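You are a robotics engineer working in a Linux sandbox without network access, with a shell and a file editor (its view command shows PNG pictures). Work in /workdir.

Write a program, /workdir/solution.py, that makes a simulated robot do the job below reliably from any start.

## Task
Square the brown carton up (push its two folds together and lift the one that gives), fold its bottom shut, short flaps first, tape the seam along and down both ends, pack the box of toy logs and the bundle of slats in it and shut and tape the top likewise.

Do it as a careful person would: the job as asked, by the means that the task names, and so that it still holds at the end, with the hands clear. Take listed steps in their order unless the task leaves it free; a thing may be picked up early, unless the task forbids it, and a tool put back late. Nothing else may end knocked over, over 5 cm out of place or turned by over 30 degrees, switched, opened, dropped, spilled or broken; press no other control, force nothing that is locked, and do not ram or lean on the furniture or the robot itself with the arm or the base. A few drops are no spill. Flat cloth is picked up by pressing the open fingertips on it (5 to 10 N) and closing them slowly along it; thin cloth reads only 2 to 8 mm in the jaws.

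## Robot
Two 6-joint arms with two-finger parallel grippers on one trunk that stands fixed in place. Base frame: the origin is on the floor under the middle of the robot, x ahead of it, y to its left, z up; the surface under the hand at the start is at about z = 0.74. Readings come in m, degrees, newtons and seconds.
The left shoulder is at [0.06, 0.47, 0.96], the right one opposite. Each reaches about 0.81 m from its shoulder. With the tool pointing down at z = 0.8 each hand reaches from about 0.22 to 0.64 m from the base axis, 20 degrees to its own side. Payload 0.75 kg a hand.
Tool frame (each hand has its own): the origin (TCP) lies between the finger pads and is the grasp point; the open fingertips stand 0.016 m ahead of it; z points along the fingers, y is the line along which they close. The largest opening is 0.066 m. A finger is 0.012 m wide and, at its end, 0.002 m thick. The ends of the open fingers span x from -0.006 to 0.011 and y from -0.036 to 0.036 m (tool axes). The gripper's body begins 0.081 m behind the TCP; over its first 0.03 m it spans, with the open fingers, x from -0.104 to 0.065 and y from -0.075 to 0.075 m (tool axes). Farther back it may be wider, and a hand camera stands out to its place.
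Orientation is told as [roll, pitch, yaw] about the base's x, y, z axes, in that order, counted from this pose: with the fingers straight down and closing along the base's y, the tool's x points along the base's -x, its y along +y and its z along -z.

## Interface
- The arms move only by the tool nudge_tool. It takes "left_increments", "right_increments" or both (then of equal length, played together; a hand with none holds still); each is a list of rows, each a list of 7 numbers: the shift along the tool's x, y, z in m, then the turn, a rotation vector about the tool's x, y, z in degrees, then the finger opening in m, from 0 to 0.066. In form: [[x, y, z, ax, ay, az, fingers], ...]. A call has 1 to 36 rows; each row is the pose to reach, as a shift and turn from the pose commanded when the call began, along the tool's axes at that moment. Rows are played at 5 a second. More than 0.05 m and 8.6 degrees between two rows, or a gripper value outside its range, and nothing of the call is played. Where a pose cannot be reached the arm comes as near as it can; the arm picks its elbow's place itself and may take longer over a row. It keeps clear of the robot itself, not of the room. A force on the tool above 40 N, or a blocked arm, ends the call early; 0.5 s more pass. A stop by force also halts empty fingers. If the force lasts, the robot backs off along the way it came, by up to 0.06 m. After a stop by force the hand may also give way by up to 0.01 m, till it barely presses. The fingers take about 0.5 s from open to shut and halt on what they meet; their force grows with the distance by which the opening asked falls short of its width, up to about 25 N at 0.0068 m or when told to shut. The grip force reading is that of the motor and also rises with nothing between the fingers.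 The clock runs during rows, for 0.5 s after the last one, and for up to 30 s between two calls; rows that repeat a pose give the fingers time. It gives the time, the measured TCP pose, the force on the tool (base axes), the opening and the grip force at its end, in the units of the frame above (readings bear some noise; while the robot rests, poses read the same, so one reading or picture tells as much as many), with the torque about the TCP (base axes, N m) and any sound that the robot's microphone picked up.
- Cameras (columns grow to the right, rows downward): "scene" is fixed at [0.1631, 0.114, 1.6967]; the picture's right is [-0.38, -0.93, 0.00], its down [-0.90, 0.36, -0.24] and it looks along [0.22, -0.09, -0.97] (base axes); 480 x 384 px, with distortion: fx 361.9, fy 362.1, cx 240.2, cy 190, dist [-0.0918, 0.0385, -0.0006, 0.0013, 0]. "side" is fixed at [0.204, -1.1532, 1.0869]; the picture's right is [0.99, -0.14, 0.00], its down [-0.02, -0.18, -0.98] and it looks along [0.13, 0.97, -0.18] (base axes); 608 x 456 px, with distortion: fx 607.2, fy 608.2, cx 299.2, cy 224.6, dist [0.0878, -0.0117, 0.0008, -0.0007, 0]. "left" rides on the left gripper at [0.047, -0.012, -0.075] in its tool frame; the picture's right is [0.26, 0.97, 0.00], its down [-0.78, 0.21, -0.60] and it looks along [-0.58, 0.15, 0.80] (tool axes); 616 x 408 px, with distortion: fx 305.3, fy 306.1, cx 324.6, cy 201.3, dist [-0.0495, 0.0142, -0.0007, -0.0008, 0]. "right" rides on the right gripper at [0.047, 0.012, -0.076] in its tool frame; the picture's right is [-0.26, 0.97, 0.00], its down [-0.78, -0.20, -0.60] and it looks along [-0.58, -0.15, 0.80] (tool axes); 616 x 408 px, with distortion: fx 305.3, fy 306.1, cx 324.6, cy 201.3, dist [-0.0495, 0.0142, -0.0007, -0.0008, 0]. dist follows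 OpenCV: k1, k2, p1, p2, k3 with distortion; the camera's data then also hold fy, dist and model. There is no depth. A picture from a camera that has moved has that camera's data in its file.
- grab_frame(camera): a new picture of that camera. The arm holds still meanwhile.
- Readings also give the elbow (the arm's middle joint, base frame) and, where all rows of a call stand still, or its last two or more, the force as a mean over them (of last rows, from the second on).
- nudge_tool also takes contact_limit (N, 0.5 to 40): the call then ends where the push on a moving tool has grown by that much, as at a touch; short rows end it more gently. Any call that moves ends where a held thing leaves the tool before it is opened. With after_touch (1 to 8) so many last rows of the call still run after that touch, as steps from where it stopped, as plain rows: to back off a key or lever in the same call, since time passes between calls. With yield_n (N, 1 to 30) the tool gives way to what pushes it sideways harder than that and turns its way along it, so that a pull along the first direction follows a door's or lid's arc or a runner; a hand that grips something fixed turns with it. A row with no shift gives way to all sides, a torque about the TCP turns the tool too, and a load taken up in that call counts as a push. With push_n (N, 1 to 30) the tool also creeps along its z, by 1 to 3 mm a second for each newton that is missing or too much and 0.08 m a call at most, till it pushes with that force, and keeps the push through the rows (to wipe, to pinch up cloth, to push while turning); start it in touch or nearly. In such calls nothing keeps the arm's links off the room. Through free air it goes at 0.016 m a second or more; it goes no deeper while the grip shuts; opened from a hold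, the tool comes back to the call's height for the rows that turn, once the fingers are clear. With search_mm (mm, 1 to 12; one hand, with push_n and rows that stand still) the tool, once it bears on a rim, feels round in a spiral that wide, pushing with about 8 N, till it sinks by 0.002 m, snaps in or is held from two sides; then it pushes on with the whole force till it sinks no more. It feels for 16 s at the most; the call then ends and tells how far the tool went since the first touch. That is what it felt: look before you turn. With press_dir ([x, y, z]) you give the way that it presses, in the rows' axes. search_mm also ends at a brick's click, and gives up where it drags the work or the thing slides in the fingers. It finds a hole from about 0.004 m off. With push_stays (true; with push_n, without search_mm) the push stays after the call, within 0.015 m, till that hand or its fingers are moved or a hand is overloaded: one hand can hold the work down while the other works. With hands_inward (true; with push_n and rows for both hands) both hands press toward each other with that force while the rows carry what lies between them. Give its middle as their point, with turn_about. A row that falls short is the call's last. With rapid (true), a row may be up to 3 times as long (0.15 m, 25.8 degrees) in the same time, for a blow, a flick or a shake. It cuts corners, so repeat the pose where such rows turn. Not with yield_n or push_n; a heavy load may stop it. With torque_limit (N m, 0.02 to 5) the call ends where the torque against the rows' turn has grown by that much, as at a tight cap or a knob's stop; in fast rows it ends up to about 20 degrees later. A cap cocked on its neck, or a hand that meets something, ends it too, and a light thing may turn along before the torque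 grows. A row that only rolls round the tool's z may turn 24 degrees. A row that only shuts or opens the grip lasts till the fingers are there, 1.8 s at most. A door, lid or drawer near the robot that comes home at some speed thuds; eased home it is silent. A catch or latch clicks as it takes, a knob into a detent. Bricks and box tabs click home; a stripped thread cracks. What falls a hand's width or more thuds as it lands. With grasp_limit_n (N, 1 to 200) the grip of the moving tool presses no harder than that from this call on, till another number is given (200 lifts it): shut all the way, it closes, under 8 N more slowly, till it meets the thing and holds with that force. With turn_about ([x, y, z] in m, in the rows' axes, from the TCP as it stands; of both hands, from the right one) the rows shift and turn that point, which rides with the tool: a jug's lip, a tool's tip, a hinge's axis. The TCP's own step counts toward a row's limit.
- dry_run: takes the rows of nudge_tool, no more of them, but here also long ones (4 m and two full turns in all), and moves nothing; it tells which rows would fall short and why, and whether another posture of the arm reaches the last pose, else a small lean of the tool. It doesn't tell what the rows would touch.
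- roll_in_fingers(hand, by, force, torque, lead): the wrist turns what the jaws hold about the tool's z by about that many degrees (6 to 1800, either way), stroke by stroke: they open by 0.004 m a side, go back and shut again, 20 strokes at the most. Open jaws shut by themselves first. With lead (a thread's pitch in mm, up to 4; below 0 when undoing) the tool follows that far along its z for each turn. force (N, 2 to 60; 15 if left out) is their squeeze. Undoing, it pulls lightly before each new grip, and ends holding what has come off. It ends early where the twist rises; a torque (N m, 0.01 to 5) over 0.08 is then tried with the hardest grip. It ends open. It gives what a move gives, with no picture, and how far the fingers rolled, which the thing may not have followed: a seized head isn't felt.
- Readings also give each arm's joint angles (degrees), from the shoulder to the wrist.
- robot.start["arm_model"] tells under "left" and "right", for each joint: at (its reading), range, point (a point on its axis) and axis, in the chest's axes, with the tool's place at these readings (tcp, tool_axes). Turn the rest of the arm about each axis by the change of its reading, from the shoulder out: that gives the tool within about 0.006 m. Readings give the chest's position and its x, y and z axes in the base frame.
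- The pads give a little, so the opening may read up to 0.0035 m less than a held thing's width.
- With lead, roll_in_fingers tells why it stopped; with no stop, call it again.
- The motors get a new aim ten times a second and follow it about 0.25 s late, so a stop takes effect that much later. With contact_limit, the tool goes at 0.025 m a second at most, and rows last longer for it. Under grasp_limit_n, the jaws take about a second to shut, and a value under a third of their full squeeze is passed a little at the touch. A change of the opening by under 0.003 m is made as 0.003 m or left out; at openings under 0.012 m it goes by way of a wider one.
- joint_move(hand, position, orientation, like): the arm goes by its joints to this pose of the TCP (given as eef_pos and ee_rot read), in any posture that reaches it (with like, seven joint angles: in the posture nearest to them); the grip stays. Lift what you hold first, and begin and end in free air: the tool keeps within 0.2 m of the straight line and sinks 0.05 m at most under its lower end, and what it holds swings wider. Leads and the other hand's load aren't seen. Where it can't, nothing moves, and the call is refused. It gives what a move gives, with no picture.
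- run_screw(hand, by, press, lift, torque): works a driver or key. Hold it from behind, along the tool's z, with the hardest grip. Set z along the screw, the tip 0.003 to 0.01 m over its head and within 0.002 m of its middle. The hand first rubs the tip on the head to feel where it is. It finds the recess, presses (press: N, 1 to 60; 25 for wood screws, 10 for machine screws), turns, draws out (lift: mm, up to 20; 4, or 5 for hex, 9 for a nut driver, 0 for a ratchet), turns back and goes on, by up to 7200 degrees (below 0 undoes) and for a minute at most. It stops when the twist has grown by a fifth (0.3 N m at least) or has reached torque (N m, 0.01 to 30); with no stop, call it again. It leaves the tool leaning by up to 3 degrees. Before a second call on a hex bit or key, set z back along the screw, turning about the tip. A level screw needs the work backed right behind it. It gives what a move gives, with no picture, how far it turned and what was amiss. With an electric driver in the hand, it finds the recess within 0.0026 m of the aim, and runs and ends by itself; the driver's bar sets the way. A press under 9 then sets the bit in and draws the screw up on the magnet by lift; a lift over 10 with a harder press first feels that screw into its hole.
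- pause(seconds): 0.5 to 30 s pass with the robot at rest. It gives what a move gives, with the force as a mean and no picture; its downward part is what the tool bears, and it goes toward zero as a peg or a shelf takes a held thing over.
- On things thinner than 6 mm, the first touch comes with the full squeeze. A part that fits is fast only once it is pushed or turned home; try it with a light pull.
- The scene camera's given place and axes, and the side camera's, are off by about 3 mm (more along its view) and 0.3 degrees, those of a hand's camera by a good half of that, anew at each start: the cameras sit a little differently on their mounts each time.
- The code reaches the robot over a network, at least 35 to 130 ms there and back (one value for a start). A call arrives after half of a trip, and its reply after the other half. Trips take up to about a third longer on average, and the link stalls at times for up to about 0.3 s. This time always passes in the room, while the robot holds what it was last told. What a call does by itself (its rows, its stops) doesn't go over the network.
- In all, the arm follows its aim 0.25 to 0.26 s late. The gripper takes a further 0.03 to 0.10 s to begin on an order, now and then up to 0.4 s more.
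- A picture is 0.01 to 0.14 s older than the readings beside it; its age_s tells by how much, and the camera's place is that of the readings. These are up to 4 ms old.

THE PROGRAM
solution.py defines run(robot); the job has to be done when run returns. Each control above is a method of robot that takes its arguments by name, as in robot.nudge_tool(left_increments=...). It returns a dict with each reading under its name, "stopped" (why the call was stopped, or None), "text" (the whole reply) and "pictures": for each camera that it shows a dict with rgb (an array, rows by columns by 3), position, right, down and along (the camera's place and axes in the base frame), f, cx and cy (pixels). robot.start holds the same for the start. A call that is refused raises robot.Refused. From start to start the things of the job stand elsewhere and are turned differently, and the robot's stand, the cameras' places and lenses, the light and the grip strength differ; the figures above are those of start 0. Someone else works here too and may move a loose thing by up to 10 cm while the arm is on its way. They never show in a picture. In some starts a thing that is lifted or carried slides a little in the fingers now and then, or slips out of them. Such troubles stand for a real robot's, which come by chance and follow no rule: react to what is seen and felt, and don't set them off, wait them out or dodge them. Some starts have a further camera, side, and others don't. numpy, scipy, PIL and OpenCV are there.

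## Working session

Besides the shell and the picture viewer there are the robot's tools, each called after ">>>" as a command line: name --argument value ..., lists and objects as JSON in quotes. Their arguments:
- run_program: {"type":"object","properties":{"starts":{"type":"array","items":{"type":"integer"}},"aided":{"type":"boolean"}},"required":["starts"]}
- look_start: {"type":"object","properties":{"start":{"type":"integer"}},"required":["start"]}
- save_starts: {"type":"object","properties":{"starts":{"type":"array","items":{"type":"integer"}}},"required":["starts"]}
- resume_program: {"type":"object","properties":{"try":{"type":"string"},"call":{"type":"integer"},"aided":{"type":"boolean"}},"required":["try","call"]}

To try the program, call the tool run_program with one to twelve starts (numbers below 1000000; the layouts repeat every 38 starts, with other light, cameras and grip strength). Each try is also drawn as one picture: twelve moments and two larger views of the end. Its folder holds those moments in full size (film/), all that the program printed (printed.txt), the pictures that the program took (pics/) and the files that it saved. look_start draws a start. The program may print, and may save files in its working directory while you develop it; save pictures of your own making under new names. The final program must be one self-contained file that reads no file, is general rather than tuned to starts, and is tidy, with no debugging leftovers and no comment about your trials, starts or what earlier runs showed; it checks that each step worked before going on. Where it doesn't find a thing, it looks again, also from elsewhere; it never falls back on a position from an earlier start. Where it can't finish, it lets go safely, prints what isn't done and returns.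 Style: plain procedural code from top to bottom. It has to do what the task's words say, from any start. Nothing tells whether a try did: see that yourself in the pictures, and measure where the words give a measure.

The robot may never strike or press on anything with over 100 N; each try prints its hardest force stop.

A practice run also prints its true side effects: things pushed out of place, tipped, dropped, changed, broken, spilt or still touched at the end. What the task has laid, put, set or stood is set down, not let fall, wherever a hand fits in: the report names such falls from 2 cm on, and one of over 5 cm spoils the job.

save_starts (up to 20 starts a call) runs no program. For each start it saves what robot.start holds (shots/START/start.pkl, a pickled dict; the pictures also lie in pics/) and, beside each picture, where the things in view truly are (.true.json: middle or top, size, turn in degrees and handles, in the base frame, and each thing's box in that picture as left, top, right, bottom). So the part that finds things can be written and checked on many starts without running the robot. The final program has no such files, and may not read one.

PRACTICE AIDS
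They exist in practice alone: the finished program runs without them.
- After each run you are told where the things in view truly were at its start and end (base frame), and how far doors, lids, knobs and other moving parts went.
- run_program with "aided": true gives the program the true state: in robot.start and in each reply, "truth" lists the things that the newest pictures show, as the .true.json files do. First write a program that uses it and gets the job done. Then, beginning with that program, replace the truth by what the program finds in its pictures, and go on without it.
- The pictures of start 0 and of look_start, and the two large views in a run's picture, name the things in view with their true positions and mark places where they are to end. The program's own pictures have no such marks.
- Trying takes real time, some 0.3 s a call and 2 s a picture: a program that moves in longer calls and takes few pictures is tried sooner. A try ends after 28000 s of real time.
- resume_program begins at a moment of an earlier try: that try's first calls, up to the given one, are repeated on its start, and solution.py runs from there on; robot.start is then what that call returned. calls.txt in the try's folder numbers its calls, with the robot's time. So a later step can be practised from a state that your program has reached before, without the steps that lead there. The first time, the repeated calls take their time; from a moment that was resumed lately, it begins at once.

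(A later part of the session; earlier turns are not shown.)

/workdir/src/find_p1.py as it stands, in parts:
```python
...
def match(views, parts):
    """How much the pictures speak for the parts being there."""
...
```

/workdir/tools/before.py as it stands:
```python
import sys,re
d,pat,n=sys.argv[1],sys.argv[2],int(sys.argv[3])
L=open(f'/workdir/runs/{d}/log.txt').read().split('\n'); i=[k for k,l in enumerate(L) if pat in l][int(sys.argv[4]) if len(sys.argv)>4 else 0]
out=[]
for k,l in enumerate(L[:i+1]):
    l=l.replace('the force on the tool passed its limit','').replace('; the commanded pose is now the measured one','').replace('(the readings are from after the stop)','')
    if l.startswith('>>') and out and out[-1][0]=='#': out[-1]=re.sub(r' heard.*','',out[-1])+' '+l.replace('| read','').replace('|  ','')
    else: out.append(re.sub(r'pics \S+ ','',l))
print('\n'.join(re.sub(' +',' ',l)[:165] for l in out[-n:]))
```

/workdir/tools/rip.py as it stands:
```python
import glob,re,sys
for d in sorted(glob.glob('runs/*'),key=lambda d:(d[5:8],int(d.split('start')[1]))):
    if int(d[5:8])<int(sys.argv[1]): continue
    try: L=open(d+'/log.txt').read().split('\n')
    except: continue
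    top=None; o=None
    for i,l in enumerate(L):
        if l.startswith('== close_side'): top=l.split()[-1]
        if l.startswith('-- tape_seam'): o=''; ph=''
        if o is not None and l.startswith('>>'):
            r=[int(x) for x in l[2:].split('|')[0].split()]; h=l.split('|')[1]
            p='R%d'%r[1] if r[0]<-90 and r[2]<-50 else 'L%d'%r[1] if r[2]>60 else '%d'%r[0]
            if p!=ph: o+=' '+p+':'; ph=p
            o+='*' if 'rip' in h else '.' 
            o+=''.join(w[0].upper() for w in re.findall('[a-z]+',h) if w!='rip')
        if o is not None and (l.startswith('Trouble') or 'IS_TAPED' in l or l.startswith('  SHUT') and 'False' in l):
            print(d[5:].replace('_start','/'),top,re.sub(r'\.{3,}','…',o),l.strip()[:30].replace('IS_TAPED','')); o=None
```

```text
truly, at the end (base frame, m): brown carton middle [0.407, -0.105, 0.787], turned -43.0 degrees; box of toy logs middle [0.373, -0.172, 0.768], turned -44.0 degrees; brown carton inside top [0.358, -0.157, 0.748], turned -43.0 degrees; bundle of slats middle [0.371, -0.172, 0.804], turned 137.0 degrees; brown carton right top flap middle [0.409, -0.204, 0.829], turned to 89.9 degrees (shut 90.0, open 0.0); red tape gun middle [0.466, -0.397, 0.769], turned -1.0 degrees; brown carton right wall middle [0.434, -0.229, 0.787], turned to 91.6 degrees (shut 90.0, open 0.0); brown carton back top flap middle [0.33, -0.181, 0.833], turned to 89.9 degrees (shut 90.0, open 0.0); brown carton front top flap middle [0.382, -0.131, 0.833], turned to 90.2 degrees (shut 90.0, open 0.0); brown carton back wall middle [0.306, -0.207, 0.787], turned to 88.4 degrees (shut 90.0, open 0.0)
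truly, parts that move: brown carton back wall turns from 90 (shut) to 0 (open) degrees: 178 at the start, 45 to 178 on the way, 88.4 at the end; brown carton front bottom flap turns from 90 (shut) to 0 (open) degrees: 0 at the start, 0 to 90.4 on the way, 90 at the end; brown carton left wall turns from 90 (shut) to 0 (open) degrees: 2 at the start, 2 to 135 on the way, 91.6 at the end; brown carton back bottom flap turns from 90 (shut) to 0 (open) degrees: 0 at the start, 0 to 90.3 on the way, 90 at the end; brown carton left bottom flap turns from 90 (shut) to 0 (open) degrees: 0 at the start, 0 to 124 on the way, 89.7 at the end; brown carton front top flap turns from 90 (shut) to 0 (open) degrees: 0 at the start, -35.7 to 90.3 on the way, 90.2 at the end; brown carton back top flap turns from 90 (shut) to 0 (open) degrees: 0 at the start, -37.6 to 90.4 on the way, 89.9 at the end; brown carton left top flap turns from 90 (shut) to 0 (open) degrees: 0 at the start, 0 to 96.7 on the way, 89.9 at the end

start 45: the program ran to its end; ended at 796 s after 424 calls; force stops 0; side effects: none; picture: runs/104_start45/film.png
truly, at the start (base frame, m): box of toy logs middle [0.344, 0.132, 0.761], turned 112.0 degrees; brown carton inside top [0.414, -0.101, 0.813], turned -101.0 degrees; bundle of slats middle [0.537, 0.12, 0.755], turned -79.0 degrees; packing scale tare button middle [0.285, 0.741, 0.899], slid to -0.0 (shut 0.0, open 0.002); packing scale middle [0.23, 0.827, 0.889], turned 0.0 degrees; brown carton back bottom flap middle [0.346, -0.231, 0.751], turned to 0.0 degrees (shut 90.0, open 0.0); brown carton back wall middle [0.426, -0.246, 0.751], turned to 178.0 degrees (shut 90.0, open 0.0); brown carton right bottom flap middle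 [0.344, -0.266, 0.744], turned to -0.0 degrees (shut 90.0, open 0.0); brown carton right wall middle [0.42, -0.281, 0.744], turned to 2.0 degrees (shut 90.0, open 0.0); brown carton front bottom flap middle [0.373, -0.093, 0.742], turned to 0.0 degrees (shut 90.0, open 0.0); brown carton back top flap middle [0.506, -0.261, 0.751], turned to 0.0 degrees (shut 90.0, open 0.0); brown carton left bottom flap middle [0.383, -0.059, 0.748], turned to 0.0 degrees (shut 90.0, open 0.0); brown carton right top flap middle [0.496, -0.295, 0.744], turned to -0.0 degrees (shut 90.0, open 0.0); brown carton left wall middle [0.459, -0.074, 0.748], turned to 2.0 degrees (shut 90.0, open 0.0); brown carton front top flap middle [0.533, -0.124, 0.742], turned to 0.0 degrees (shut 90.0, open 0.0); notepad middle [0.0, 0.827, 0.884], turned 2.0 degrees
truly, at the end (base frame, m): brown carton middle [0.4, -0.107, 0.787], turned -43.0 degrees; box of toy logs middle [0.361, -0.169, 0.768], turned 138.0 degrees; brown carton inside top [0.351, -0.159, 0.748], turned -43.0 degrees; bundle of slats middle [0.361, -0.168, 0.804], turned -42.0 degrees; brown carton right top flap middle [0.402, -0.205, 0.829], turned to 89.8 degrees (shut 90.0, open 0.0); red tape gun middle [0.501, -0.429, 0.769], turned 12.0 degrees; brown carton right wall middle [0.427, -0.231, 0.787], turned to 92.0 degrees (shut 90.0, open 0.0); brown carton back top flap middle [0.322, -0.182, 0.833], turned to 90.0 degrees (shut 90.0, open 0.0); brown carton front top flap middle [0.375, -0.133, 0.833], turned to 90.2 degrees (shut 90.0, open 0.0); brown carton back wall middle [0.298, -0.208, 0.787], turned to 88.0 degrees (shut 90.0, open 0.0); brown carton right bottom flap middle [0.402, -0.205, 0.745], turned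 to 89.7 degrees (shut 90.0, open 0.0)
truly, parts that move: packing scale tare button slides from 0 (shut) to 2 (open) mm: -0 at the start, -0 to -0 on the way, -0 at the end; brown carton back bottom flap turns from 90 (shut) to 0 (open) degrees: 0 at the start, 0 to 90.3 on the way, 90 at the end; brown carton back wall turns from 90 (shut) to 0 (open) degrees: 178 at the start, 45 to 178 on the way, 88 at the end; brown carton right bottom flap turns from 90 (shut) to 0 (open) degrees: -0 at the start, -0 to 117.7 on the way, 89.7 at the end; brown carton right wall turns from 90 (shut) to 0 (open) degrees: 2 at the start, 2 to 135.1 on the way, 92 at the end; brown carton front bottom flap turns from 90 (shut) to 0 (open) degrees: 0 at the start, 0 to 90.4 on the way, 90 at the end; brown carton back top flap turns from 90 (shut) to 0 (open) degrees: 0 at the start, -40.2 to 90.4 on the way, 90 at the end; brown carton left bottom flap turns from 90 (shut) to 0 (open) degrees: 0 at the start, 0 to 125.4 on the way, 89.7 at the end

start 46: the program ran to its end; ended at 792 s after 415 calls; force stops 0; side effects: none; picture: runs/104_start46/film.png
truly, at the start (base frame, m): brown carton middle [0.39, -0.014, 0.742], turned -91.0 degrees; box of toy logs middle [0.619, 0.177, 0.761], turned 1.0 degrees; brown carton inside top [0.351, -0.013, 0.813], turned -91.0 degrees; bundle of slats middle [0.558, -0.003, 0.755], turned -79.0 degrees; brown carton back bottom flap middle [0.306, -0.152, 0.751], turned to 0.0 degrees (shut 90.0, open 0.0); brown carton back wall middle [0.387, -0.154, 0.751], turned to 178.0 degrees (shut 90.0, open 0.0); brown carton right bottom flap middle [0.309, -0.187, 0.744], turned to -0.0 degrees (shut 90.0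, open 0.0); brown carton front bottom flap middle [0.309, -0.012, 0.742], turned to 0.0 degrees (shut 90.0, open 0.0); brown carton right wall middle [0.386, -0.189, 0.744], turned to 2.0 degrees (shut 90.0, open 0.0); brown carton left bottom flap middle [0.314, 0.023, 0.748], turned to 0.0 degrees (shut 90.0, open 0.0); brown carton left wall middle [0.391, 0.021, 0.748], turned to 2.0 degrees (shut 90.0, open 0.0); brown carton back top flap middle [0.468, -0.156, 0.751], turned to 0.0 degrees (shut 90.0, open 0.0); brown carton right top flap middle [0.464, -0.191, 0.744], turned to -0.0 degrees (shut 90.0, open 0.0); brown carton front top flap middle [0.472, -0.016, 0.742], turned to 0.0 degrees (shut 90.0, open 0.0); brown carton left top flap middle [0.469, 0.019, 0.748], turned to 0.0 degrees (shut 90.0, open 0.0); red tape gun middle [0.456, -0.415, 0.769], turned 0.0 degrees
truly, at the end (base frame, m): brown carton middle [0.401, -0.101, 0.787], turned -42.0 degrees; box of toy logs middle [0.363, -0.164, 0.768], turned -42.0 degrees; brown carton inside top [0.353, -0.155, 0.748], turned -42.0 degrees; bundle of slats middle [0.363, -0.165, 0.804], turned -42.0 degrees; brown carton right top flap middle [0.405, -0.2, 0.829], turned to 89.8 degrees (shut 90.0, open 0.0); red tape gun middle [0.446, -0.408, 0.769], turned 1.0 degrees; brown carton right wall middle [0.431, -0.225, 0.787], turned to 91.8 degrees (shut 90.0, open 0.0); brown carton back top flap middle [0.326, -0.179, 0.833], turned to 89.9 degrees (shut 90.0, open 0.0); brown carton front top flap middle [0.377, -0.128, 0.833], turned to 90.2 degrees (shut 90.0, open 0.0); brown carton back wall middle [0.302, -0.205, 0.787], turned to 88.2 degrees (shut 90.0, open 0.0)
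truly, parts that move: brown carton back bottom flap turns from 90 (shut) to 0 (open) degrees: 0 at the start, 0 to 90.3 on the way, 90 at the end; brown carton back wall turns from 90 (shut) to 0 (open) degrees: 178 at the start, 45 to 178 on the way, 88.2 at the end; brown carton right bottom flap turns from 90 (shut) to 0 (open) degrees: -0 at the start, -0 to 116.3 on the way, 89.7 at the end; brown carton front bottom flap turns from 90 (shut) to 0 (open) degrees: 0 at the start, 0 to 90.4 on the way, 90 at the end; brown carton right wall turns from 90 (shut) to 0 (open) degrees: 2 at the start, 2 to 135.1 on the way, 91.8 at the end; brown carton left bottom flap turns from 90 (shut) to 0 (open) degrees: 0 at the start, 0 to 125.4 on the way, 89.7 at the end; brown carton left wall turns from 90 (shut) to 0 (open) degrees: 2 at the start, 2 to 135.1 on the way, 91.8 at the end; brown carton back top flap turns from 90 (shut) to 0 (open) degrees: 0 at the start, -40.6 to 90.4 on the way, 89.9 at the end

start 49: the program ran to its end; ended at 760 s after 388 calls; force stops 0; side effects: none; picture: runs/104_start49/film.png
truly, at the start (base frame, m): brown carton middle [0.375, -0.086, 0.742], turned -95.0 degrees; box of toy logs middle [0.345, 0.126, 0.761], turned 167.0 degrees; brown carton inside top [0.336, -0.083, 0.813], turned -95.0 degrees; bundle of slats middle [0.512, 0.115, 0.755], turned -60.0 degrees; brown carton back wall middle [0.364, -0.225, 0.751], turned to 178.0 degrees (shut 90.0, open 0.0); brown carton back bottom flap middle [0.283, -0.219, 0.751], turned to 0.0 degrees (shut 90.0, open 0.0); brown carton back top flap middle [0.445, -0.232, 0.751], turned to 0.0 degrees (shut 90.0, open 0.0); brown carton right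 wall middle [0.361, -0.261, 0.744], turned to 2.0 degrees (shut 90.0, open 0.0); brown carton right bottom flap middle [0.284, -0.254, 0.744], turned to -0.0 degrees (shut 90.0, open 0.0); brown carton right top flap middle [0.438, -0.267, 0.744], turned to -0.0 degrees (shut 90.0, open 0.0); brown carton left wall middle [0.378, -0.051, 0.748], turned to 2.0 degrees (shut 90.0, open 0.0); brown carton front bottom flap middle [0.294, -0.079, 0.742], turned to 0.0 degrees (shut 90.0, open 0.0); brown carton front top flap middle [0.456, -0.093, 0.742], turned to 0.0 degrees (shut 90.0, open 0.0); brown carton left bottom flap middle [0.301, -0.045, 0.748], turned to 0.0 degrees (shut 90.0, open 0.0); brown carton left top flap middle [0.455, -0.057, 0.748], turned to 0.0 degrees (shut 90.0, open 0.0); red tape gun middle [0.453, -0.436, 0.769], turned 0.0 degrees
truly, at the end (base frame, m): brown carton middle [0.407, -0.103, 0.787], turned -46.0 degrees; box of toy logs middle [0.368, -0.166, 0.768], turned 133.0 degrees; brown carton inside top [0.355, -0.152, 0.748], turned -46.0 degrees; bundle of slats middle [0.366, -0.165, 0.804], turned -46.0 degrees; brown carton right top flap middle [0.404, -0.203, 0.829], turned to 89.9 degrees (shut 90.0, open 0.0); red tape gun middle [0.451, -0.447, 0.769], turned -8.0 degrees; brown carton right wall middle [0.428, -0.229, 0.787], turned to 90.6 degrees (shut 90.0, open 0.0); brown carton back top flap middle [0.328, -0.176, 0.833], turned to 89.9 degrees (shut 90.0, open 0.0); brown carton front top flap middle [0.381, -0.127, 0.833], turned to 90.2 degrees (shut 90.0, open 0.0); brown carton back wall middle [0.302, -0.201, 0.787], turned to 89.4 degrees (shut 90.0, open 0.0)
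truly, parts that move: brown carton back wall turns from 90 (shut) to 0 (open) degrees: 178 at the start, 45 to 178 on the way, 89.4 at the end; brown carton back bottom flap turns from 90 (shut) to 0 (open) degrees: 0 at the start, 0 to 90.3 on the way, 90 at the end; brown carton back top flap turns from 90 (shut) to 0 (open) degrees: 0 at the start, -37.8 to 90.4 on the way, 89.9 at the end; brown carton right wall turns from 90 (shut) to 0 (open) degrees: 2 at the start, 2 to 135.1 on the way, 90.6 at the end; brown carton right bottom flap turns from 90 (shut) to 0 (open) degrees: -0 at the start, -0 to 115.1 on the way, 89.7 at the end; brown carton right top flap turns from 90 (shut) to 0 (open) degrees: -0 at the start, -0 to 96.5 on the way, 89.9 at the end; brown carton left wall turns from 90 (shut) to 0 (open) degrees: 2 at the start, 2 to 135.1 on the way, 90.6 at the end; brown carton front bottom flap turns from 90 (shut) to 0 (open) degrees: 0 at the start, 0 to 90.4 on the way, 90 at the end

start 50: the program ran to its end; ended at 802 s after 415 calls; force stops 0; side effects: none; picture: runs/104_start50/film.png
truly, at the start (base frame, m): brown carton middle [0.437, -0.06, 0.742], turned -90.0 degrees; box of toy logs middle [0.308, 0.143, 0.761], turned 113.0 degrees; brown carton inside top [0.397, -0.06, 0.813], turned -90.0 degrees; bundle of slats middle [0.601, 0.161, 0.755], turned -162.0 degrees; brown carton back bottom flap middle [0.356, -0.2, 0.751], turned to 0.0 degrees (shut 90.0, open 0.0); brown carton front bottom flap middle [0.356, -0.06, 0.742], turned to 0.0 degrees (shut 90.0, open 0.0); brown carton right bottom flap middle [0.36, -0.235, 0.744], turned to -0.0 degrees (shut 90.0, open 0.0); brown carton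 back wall middle [0.437, -0.2, 0.751], turned to 178.0 degrees (shut 90.0, open 0.0); brown carton left bottom flap middle [0.36, -0.025, 0.748], turned to 0.0 degrees (shut 90.0, open 0.0); brown carton left wall middle [0.437, -0.025, 0.748], turned to 2.0 degrees (shut 90.0, open 0.0); brown carton right wall middle [0.437, -0.235, 0.744], turned to 2.0 degrees (shut 90.0, open 0.0); brown carton back top flap middle [0.518, -0.2, 0.751], turned to 0.0 degrees (shut 90.0, open 0.0); brown carton left top flap middle [0.514, -0.025, 0.748], turned to 0.0 degrees (shut 90.0, open 0.0); brown carton front top flap middle [0.518, -0.06, 0.742], turned to 0.0 degrees (shut 90.0, open 0.0); red tape gun middle [0.456, -0.415, 0.769], turned 0.0 degrees
truly, at the end (base frame, m): brown carton middle [0.406, -0.097, 0.787], turned -43.0 degrees; box of toy logs middle [0.365, -0.159, 0.768], turned 137.0 degrees; brown carton inside top [0.357, -0.149, 0.748], turned -43.0 degrees; bundle of slats middle [0.362, -0.157, 0.804], turned 137.0 degrees; brown carton right top flap middle [0.408, -0.195, 0.829], turned to 89.9 degrees (shut 90.0, open 0.0); red tape gun middle [0.456, -0.413, 0.769], turned 0.0 degrees; brown carton right wall middle [0.433, -0.22, 0.787], turned to 92.4 degrees (shut 90.0, open 0.0); brown carton back top flap middle [0.328, -0.171, 0.833], turned to 89.9 degrees (shut 90.0, open 0.0); brown carton front top flap middle [0.382, -0.123, 0.833], turned to 90.2 degrees (shut 90.0, open 0.0); brown carton back wall middle [0.304, -0.198, 0.787], turned to 87.6 degrees (shut 90.0, open 0.0)
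truly, parts that move: brown carton back bottom flap turns from 90 (shut) to 0 (open) degrees: 0 at the start, 0 to 90.3 on the way, 90 at the end; brown carton front bottom flap turns from 90 (shut) to 0 (open) degrees: 0 at the start, 0 to 90.4 on the way, 90 at the end; brown carton right bottom flap turns from 90 (shut) to 0 (open) degrees: -0 at the start, -0 to 119.9 on the way, 89.7 at the end; brown carton back wall turns from 90 (shut) to 0 (open) degrees: 178 at the start, 45 to 178 on the way, 87.6 at the end; brown carton left bottom flap turns from 90 (shut) to 0 (open) degrees: 0 at the start, 0 to 125.6 on the way, 89.7 at the end; brown carton left wall turns from 90 (shut) to 0 (open) degrees: 2 at the start, 2 to 135.1 on the way, 92.4 at the end; brown carton right wall turns from 90 (shut) to 0 (open) degrees: 2 at the start, 2 to 135.1 on the way, 92.4 at the end; brown carton back top flap turns from 90 (shut) to 0 (open) degrees: 0 at the start, -39.9 to 90.4 on the way, 89.9 at the end

start 52: the program ran to its end; ended at 777 s after 410 calls; force stops 0; side effects: none; picture: runs/104_start52/film.png
truly, at the start (base frame, m): brown carton middle [0.437, -0.06, 0.742], turned -90.0 degrees; box of toy logs middle [0.338, 0.101, 0.761], turned 156.0 degrees; brown carton inside top [0.397, -0.06, 0.813], turned -90.0 degrees; bundle of slats middle [0.568, 0.156, 0.755], turned 167.0 degrees; brown carton left bottom flap middle [0.36, -0.025, 0.748], turned to 0.0 degrees (shut 90.0, open 0.0); brown carton left wall middle [0.437, -0.025, 0.748], turned to 2.0 degrees (shut 90.0, open 0.0); brown carton left top flap middle [0.514, -0.025, 0.748], turned to 0.0 degrees (shut 90.0, open 0.0); brown carton front bottom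 flap middle [0.356, -0.06, 0.742], turned to 0.0 degrees (shut 90.0, open 0.0); brown carton front top flap middle [0.518, -0.06, 0.742], turned to 0.0 degrees (shut 90.0, open 0.0); brown carton back bottom flap middle [0.356, -0.2, 0.751], turned to 0.0 degrees (shut 90.0, open 0.0); brown carton right bottom flap middle [0.36, -0.235, 0.744], turned to -0.0 degrees (shut 90.0, open 0.0); brown carton back wall middle [0.437, -0.2, 0.751], turned to 178.0 degrees (shut 90.0, open 0.0); brown carton right wall middle [0.437, -0.235, 0.744], turned to 2.0 degrees (shut 90.0, open 0.0); brown carton back top flap middle [0.518, -0.2, 0.751], turned to 0.0 degrees (shut 90.0, open 0.0)
truly, at the end (base frame, m): brown carton middle [0.408, -0.103, 0.787], turned -43.0 degrees; box of toy logs middle [0.371, -0.167, 0.768], turned 137.0 degrees; brown carton inside top [0.358, -0.155, 0.748], turned -43.0 degrees; bundle of slats middle [0.368, -0.166, 0.804], turned 137.0 degrees; brown carton right top flap middle [0.409, -0.201, 0.829], turned to 89.8 degrees (shut 90.0, open 0.0); red tape gun middle [0.444, -0.409, 0.769], turned 0.0 degrees; brown carton right wall middle [0.434, -0.226, 0.787], turned to 92.2 degrees (shut 90.0, open 0.0); brown carton back top flap middle [0.33, -0.178, 0.833], turned to 89.9 degrees (shut 90.0, open 0.0); brown carton front top flap middle [0.383, -0.129, 0.833], turned to 90.2 degrees (shut 90.0, open 0.0); brown carton back wall middle [0.305, -0.204, 0.787], turned to 87.8 degrees (shut 90.0, open 0.0); brown carton right bottom flap middle [0.409, -0.201, 0.745], turned to 89.7 degrees (shut 90.0, open 0.0)
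truly, parts that move: brown carton left bottom flap turns from 90 (shut) to 0 (open) degrees: 0 at the start, 0 to 125.2 on the way, 89.7 at the end; brown carton left wall turns from 90 (shut) to 0 (open) degrees: 2 at the start, 2 to 135.1 on the way, 92.2 at the end; brown carton left top flap turns from 90 (shut) to 0 (open) degrees: 0 at the start, 0 to 96.8 on the way, 89.8 at the end; brown carton front bottom flap turns from 90 (shut) to 0 (open) degrees: 0 at the start, 0 to 90.4 on the way, 90 at the end; brown carton front top flap turns from 90 (shut) to 0 (open) degrees: 0 at the start, -38 to 90.3 on the way, 90.2 at the end; brown carton back bottom flap turns from 90 (shut) to 0 (open) degrees: 0 at the start, 0 to 90.3 on the way, 90 at the end; brown carton right bottom flap turns from 90 (shut) to 0 (open) degrees: -0 at the start, -0 to 115.5 on the way, 89.7 at the end; brown carton back wall turns from 90 (shut) to 0 (open) degrees: 178 at the start, 45 to 178 on the way, 87.8 at the end
```

```bash
cd /workdir; grep -c "Trouble" runs/104*/log.txt; grep -h "Trouble\|Not done" runs/104*/log.txt | cut -c1-150; tail -qn1 runs/104*/log.txt | cut -c1-80 | sort | uniq -c; python3 tools/rip.py 104 | cut -c1-150; grep -h "CLOSEUP" runs/104*/log.txt | grep -v "\[ *-\?0\.[01 ]" | cut -c1-70 | awk '{print $2,$3,$5,$6,$7,$8,$9}' | column -c 200 | head -30
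```

```text
runs/104_start38/log.txt:1
runs/104_start39/log.txt:0
runs/104_start40/log.txt:0
runs/104_start41/log.txt:0
runs/104_start42/log.txt:0
runs/104_start43/log.txt:1
runs/104_start44/log.txt:0
runs/104_start45/log.txt:0
runs/104_start46/log.txt:1
runs/104_start49/log.txt:0
runs/104_start50/log.txt:1
runs/104_start52/log.txt:0
Trouble: the fingers have missed the bundle of slats
Trouble: the fingers have missed the box of toy logs
Trouble: the fingers have missed the box of toy logs
Trouble: stopped in row 8 (left hand): the held thing left the tool; the commanded pose is now the measured one
     12 The carton is packed, shut and taped.
104/38 162  R-38:. R-37:.*. R-21:.*. R-2:.*. -112:. -101:* -76:* -5:* 97:* L-8:. L-11:…*. L-23:.*. L-35:..*. 109:.S 140:.  True
104/38 92  R-38:. R-37:..*. R-21:… R-2:..*. -112:. -101:* -76:* -5:* 97:* L-8:. L-11:…*. L-23:.*. L-35:..*. 114:.S 140:.  True
104/39 162  R-38:. R-37:..*. R-21:.*. R-2:.*. -112:. -101:* -76:* -5:* 97:* L-8:. L-11:..*. L-23:..*. L-35:… 110:.S 140:.  True
104/39 92  R-38:. R-37:..*. R-21:.*. R-2:..*. -112:. -101:* -76:* -5:* 97:* L-8:. L-11:…*. L-23:..*. L-35:…*. 108:.S 140:.  True
104/40 162  R-38:. R-37:..*. R-21:.*. R-2:.*. -112:. -101:* -76:* -5:* 97:* L-8:. L-11:…*. L-23:..*. L-35:… 106:.S 140:.  True
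104/40 92  R-38:. R-37:.*. R-21:..*. R-2:..*. -112:. -101:* -76:* -5:* 97:* L-8:. L-11:…*. L-23:..*. L-35:…*. 111:.S 140:.  True
104/41 162  R-38:. R-37:..*. R-21:.*. R-2:.*. -112:. -101:* -76:* -5:* 97:* L-8:. L-11:…*. L-23:..*. L-35:… 104:.S 140:.  True
104/41 92  R-38:. R-37:…*. R-21:.*. R-2:.*. -112:. -101:* -76:* -5:* 97:* L-8:. L-11:…*. L-23:..*. L-35:… 106:.S 140:.  True
104/42 162  R-38:. R-37:…*. R-21:.*. R-2:.*. -112:. -101:* -76:* -5:* 97:* L-8:. L-11:…*. L-23:.*. L-35:..*. 105:.S 140:.  True
104/42 92  R-38:. R-37:…*. R-21:..*. R-2:.*. -112:. -101:* -76:* -5:* 97:* L-8:. L-11:…*. L-23:…*. L-35:…*S. 99:. 140:.S  True
104/43 162  R-38:. R-37:.*. R-21:.*. R-2:.*. -112:. -101:* -76:* -5:* 97:* L-8:. L-11:…*. L-23:.*. L-35:… 100:.S 140:.  True
104/43 92  R-38:. R-37:.*. R-21:.*S. R-2:.*. -112:. -101:* -76:* -5:* 97:* L-8:. L-11:..*. L-23:..*. L-35:..*. 116:. 140:.  True
104/44 162  R-38:. R-37:..*. R-21:.*. R-2:.*. -112:. -101:* -76:* -5:* 97:* L-8:. L-11:..*. L-23:..*. L-35:… 109:.S 140:.  True
104/44 92  R-38:. R-37:…*. R-21:… R-2:.*. -112:. -101:* -76:* -5:* 97:* L-8:. L-11:…*. L-23:..*. L-35:… 112:.S 140:.  True
104/45 162  R-38:. R-37:..*. R-21:.*. R-2:.*. -112:. -101:* -76:* -5:* 97:* L-8:. L-11:…*. L-23:.*. L-35:…*. 99:.S 140:.  True
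104/45 92  R-38:. R-37:…*. R-21:.*. R-2:..*. -112:. -101:* -76:* -5:* 97:* L-8:. L-11:…*. L-23:..*. L-35:… 108:.S 140:.  True
104/46 162  R-38:. R-37:…*. R-21:.*. R-2:.*. -112:. -101:* -76:* -5:* 97:* L-8:. L-11:…*. L-23:..*. L-35:… 104:.S 140:.  True
104/46 92  R-38:. R-37:…*. R-21:..*. R-2:.*. -112:. -101:* -76:* -5:* 97:* L-8:. L-11:…*. L-23:..*. L-35:… 107:.S 140:.  True
104/49 162  R-38:. R-37:..*. R-21:.*. R-2:.*. -112:. -101:* -76:* -5:* 97:* L-8:. L-11:…*. L-23:.*. L-35:… 107:.S 140:.  True
104/49 92  R-38:. R-37:…*. R-21:.*. R-2:..*. -112:. -101:* -76:* -5:* 97:* L-8:. L-11:…*. L-23:..*. L-35:…*. 109:.S 140:.  True
104/50 162  R-38:. R-37:.*. R-21:.*. R-2:.*. -112:. -101:* -76:* -5:* 97:* L-8:. L-11:…*. L-23:.*. L-35:.*. 107:.S 140:.  True
104/50 92  R-38:. R-37:.*. R-21:.*. R-2:.*. -112:. -101:* -76:* -5:* 97:* L-8:. L-11:…*. L-23:…*. L-35:…*S. 104:. 140:.S  True
104/52 162  R-38:. R-37:.*. R-21:… R-2:.*. -112:. -101:* -76:* -5:* 97:* L-8:. L-11:…*. L-23:..*. L-35:…*. 101:.S 140:.  True
104/52 92  R-38:. R-37:…*. R-21:..*. R-2:.*. -112:. -101:* -76:* -5:* 97:* L-8:. L-11:…*. L-23:.*. L-35:…*. 104:.S 140:.  Truebash: column: command not found
```

View /workdir/runs/104_start45/film.png

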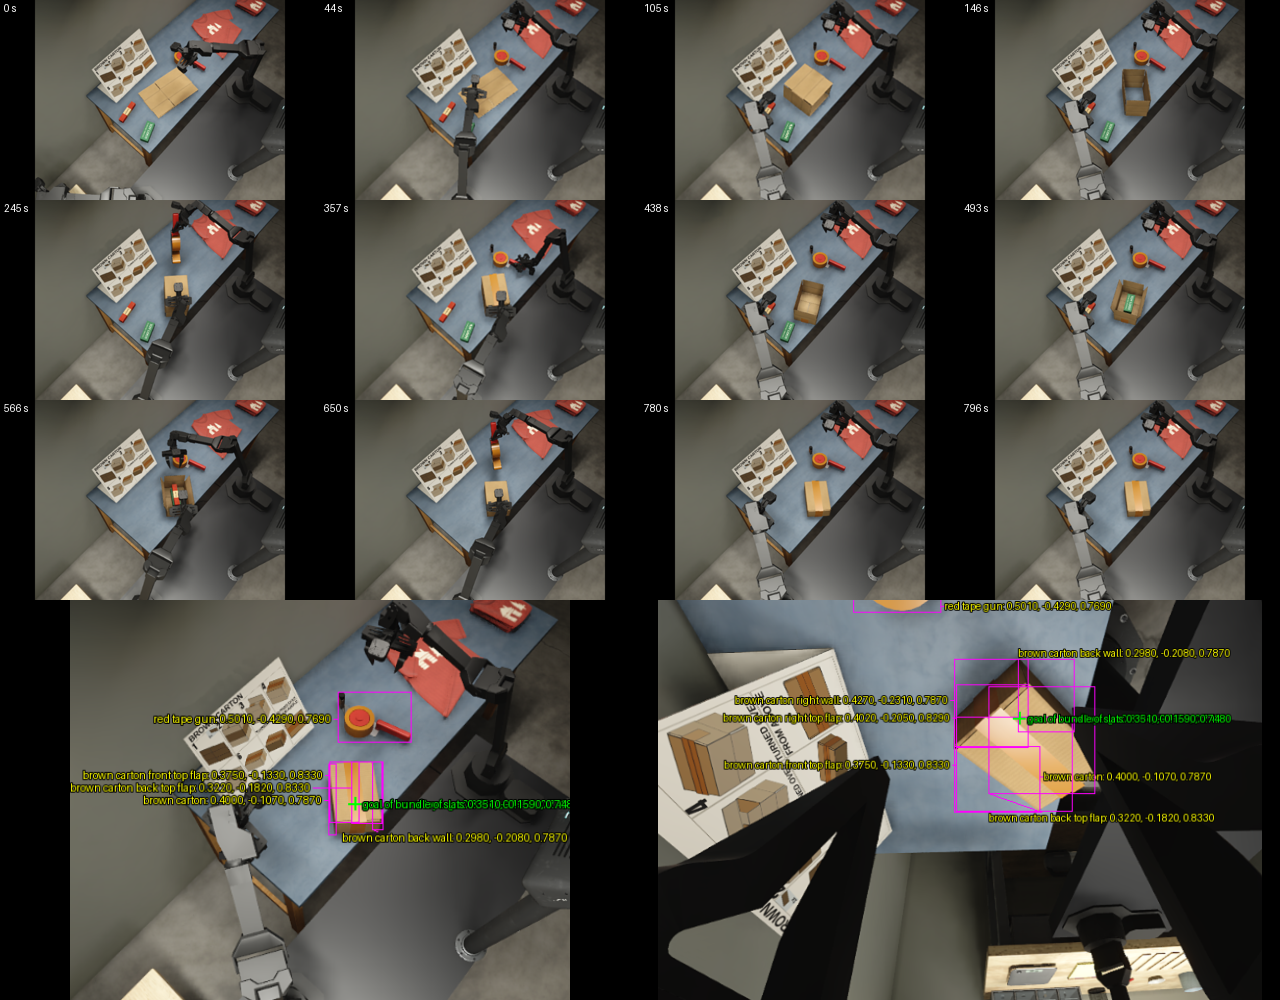

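```bash
cd /workdir; for s in 38 43 46; do python3 tools/before.py 104_start$s "Trouble" 9 | cut -c1-170; grep -A22 "^Trouble" runs/104_start$s/log.txt | grep "FIND [lsb]" | cut -c1-150|head -2; echo; done; python3 tools/before.py 104_start50 "Trouble" 5 | cut -c1-170;  grep -A22 "^Trouble" runs/104_start50/log.txt | cut -c1-170; python3 - <<'E'
import glob,re,cv2,numpy as np
ims=[]
for d in sorted(glob.glob('runs/104*'))[:6]:
    T=open(d+'/log.txt').read().split('\n'); row=[]
    for l in T:
        m=re.match(r'\s*CLOSEUP (\d+) (\w+) (\d+) \[(.*)\]',l)
        if m and min(map(float,m[4].split()))>0.2:
            im=cv2.imread(f'{d}/p{int(m[3]):04d}_{m[2]}.png'); im=cv2.resize(im,(320,212),interpolation=cv2.INTER_AREA); cv2.putText(im,f'{d[-2:]} {m[1]} {m[2]}',(3,14),0,0.5,(0,255,0)); row.append(im)
    ims.append(np.hstack((row+[row[0]*0]*4)[:4]))
cv2.imwrite('v/a.png',np.vstack(ims))
E
```

```text
 INSIDE slats [0. 0. 0.] False
 FIND slats [88/1/0 91/0/0 47/0/0] -> [567 197] y-6 err[ 4 -6] -0.2
#249 t474 | l [522 218 968] e[-2 -2 0] a0.2 F[-8 5 -1] w65.9
#250 t475 | l [511 203 868] e[1 0 2] a0.1 F[1 0 4] w65.9
 FIND slats [97/0/0 8/0/0] -> [567 197] y-7 err[ 4 -6] -0.9
#253 t477 | l [543 200 811] e[-1 0 1] a0.2 F[-7 4 4] w65.9
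#254 t478 | l [567 196 773] e[-1 -1 1] a0.3 F[-8 4 4] w65.9
#255 t480 | l [568 196 773] e[1 -1 1] a0.6 F[-7 6 2] w0.0
Trouble: the fingers have missed the bundle of slats
  FIND slats pics 260-262 [89/1/0 91/0/0 84/0/0] -> [476 210] y-7 err[ 5 -5] -0.6
  FIND slats pics 265-266 [97/0/0 48/0/0] -> [476 211] y-6 err[ 5 -4] -0.5

 FIND logs [82/3/0 78/4/0 0/0/0] -> [323 132] y-73 err[3 0] -1.1
 FIND slats [85/0/0 84/1/0 67/2/0] -> [468 157] y-12 err[3 1] -0.2
#230 t449 | l [292 169 981] e[-2 0 -2] a0.4 F[0 2 3] w65.9
#231 t450 | l [307 187 880] e[0 1 1] a0.1 F[0 0 4] w65.9
 FIND logs [82/0/0 84/2/0] -> [324 132] y-72 err[4 0] -0.4
#234 t452 | l [317 154 823] e[0 0 2] a0.3 F[-3 4 4] w65.9
#235 t454 | l [330 127 800] e[6 -5 16] a2.4 F[-8 13 21] w65.7
#236 t456 | l [329 121 801] e[6 -11 17] a2.8 F[-4 3 19] w0.0
Trouble: the fingers have missed the box of toy logs
  FIND logs pics 241-243 [87/1/0 79/3/0 16/0/0] -> [346 146] y-72 err[4 0] 0.2
  FIND slats pics 241-243 [84/0/0 85/0/0 64/3/0] -> [469 157] y-12 err[4 1] 0.2

 FIND logs [85/4/0 87/3/0 73/11/0] -> [622 175] y0 err[ 3 -2] -0.6
 FIND slats [87/0/0 80/7/0 79/7/0] -> [563 -3] y-79 err[5 0] 0.5
#225 t436 | l [578 199 977] e[-1 2 0] a0.3 F[-10 6 -2] w65.9
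#226 t437 | l [564 174 877] e[-1 -1 -1] a0.2 F[2 -1 4] w65.9
 FIND logs [87/0/0 12/0/0] -> [622 176] y1 err[ 3 -1] 0.4
#229 t439 | l [599 175 821] e[0 0 -1] a0.2 F[-10 6 2] w65.9
#230 t441 | l [625 171 798] e[3 -5 14] a1.7 F[-12 7 10] w65.7
#231 t443 | l [630 173 799] e[8 -2 15] a2.0 F[-7 4 9] w0.0
Trouble: the fingers have missed the box of toy logs
  FIND logs pics 236-238 [89/2/0 85/3/0 78/12/0] -> [578 150] y-1 err[ 4 -1] -0.6
  FIND slats pics 236-238 [87/0/0 83/4/0 78/9/0] -> [561  -3] y-78 err[3 0] 1.4

#250 t493 | l [585 149 809] e[-1 0 0] a0.1 F[-12 8 3] w66.0
#251 t495 | l [607 156 772] e[0 0 0] a0.2 F[-14 10 4] w66.0
#252 t496 | l [608 156 772] e[0 0 0] a0.1 F[-12 9 3] w31.5
#253 t499 | l [586 168 898] e[0 0 0] a0.1 F[-2 2 -1] w0.0 stopped in row 8 (left hand): the held thing left the tool
Trouble: stopped in row 8 (left hand): the held thing left the tool
Trouble: stopped in row 8 (left hand): the held thing left the tool; the commanded pose is now the measured one
-- let_go
#254 t500 | r [461 -393 1164] e[0 0 -2] a0.3 F[-12 -1 -10] w66.0
#255 t503 | l [578 164 1055] e[0 -1 -5] a0.2 F[-14 12 -6] w0.0
== pack bundle of slats 50
#256 t507 | l [361 268 1177] e[1 -2 -3] a0.2 F[-1 1 -7] w66.0
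#257 t507 | r [461 -388 1147] e[1 2 -3] a0.6 F[14 1 8] w66.0
  FIND carton92 pics 258-260 [77/3/0 85/2/5 92/1/4] 1.8s -> [359 -90] y114 w88 f[-18 -15  -5] || bt=-17 ft=-17 slats[ 592  166  755 -170    0]
  INSIDE slats pics 258-260 [0. 0. 0.] False
  FIND slats pics 258-260 [84/0/0 89/1/0 75/9/0] -> [598 160] y10 err[ 6 -6] -0.2
#261 t513 | l [554 185 961] e[-2 1 -6] a0.9 F[-10  8 -2] w66.0
#262 t515 | l [540 151 861] e[-2 0 -6] a0.7 F[3 -3 3] w66.0
  FIND slats pics 263-264 [96/0/0 7/0/0] -> [599 160] y10 err[ 7 -6] -0.5
#265 t517 | l [574 157 804] e[-2 1 -5] a0.6 F[-10  8  3] w66.0
#266 t518 | l [597 161 765] e[-2 1 -7] a0.5 F[-10  9  4] w66.0
#267 t520 | l [599 160 766] e[0 0 -6] a0.2 F[-5 4 2] w31.5
#268 t527 | l [345 -57 955] e[0 1 -6] a0.8 F[-7 12 -3] w31.5
#269 t530 | l [365 -106 840] e[-2 1 -7] a0.8 F[2 -4 3] w31.5
#270 t532 | l [364 -106 811] e[-3 1 -8] a0.8 F[-2 4 4] w31.5
#271 t537 | l [313 14 968] e[0 -1 -3] a0.2 F[5 -11  0] w48.4
== pack bundle of slats 50
#272 t539 | l [362 268 1176] e[2 -2 -4] a0.3 F[-8  5 -10] w66.0
  FIND carton92 pics 273-275 [79/3/0 85/2/6 91/1/3] 1.7s -> [359 -90] y114 w90 f[-18 -15  -4] || bt=-17 ft=-17 slats[ 362 -101  804  114    0]
```

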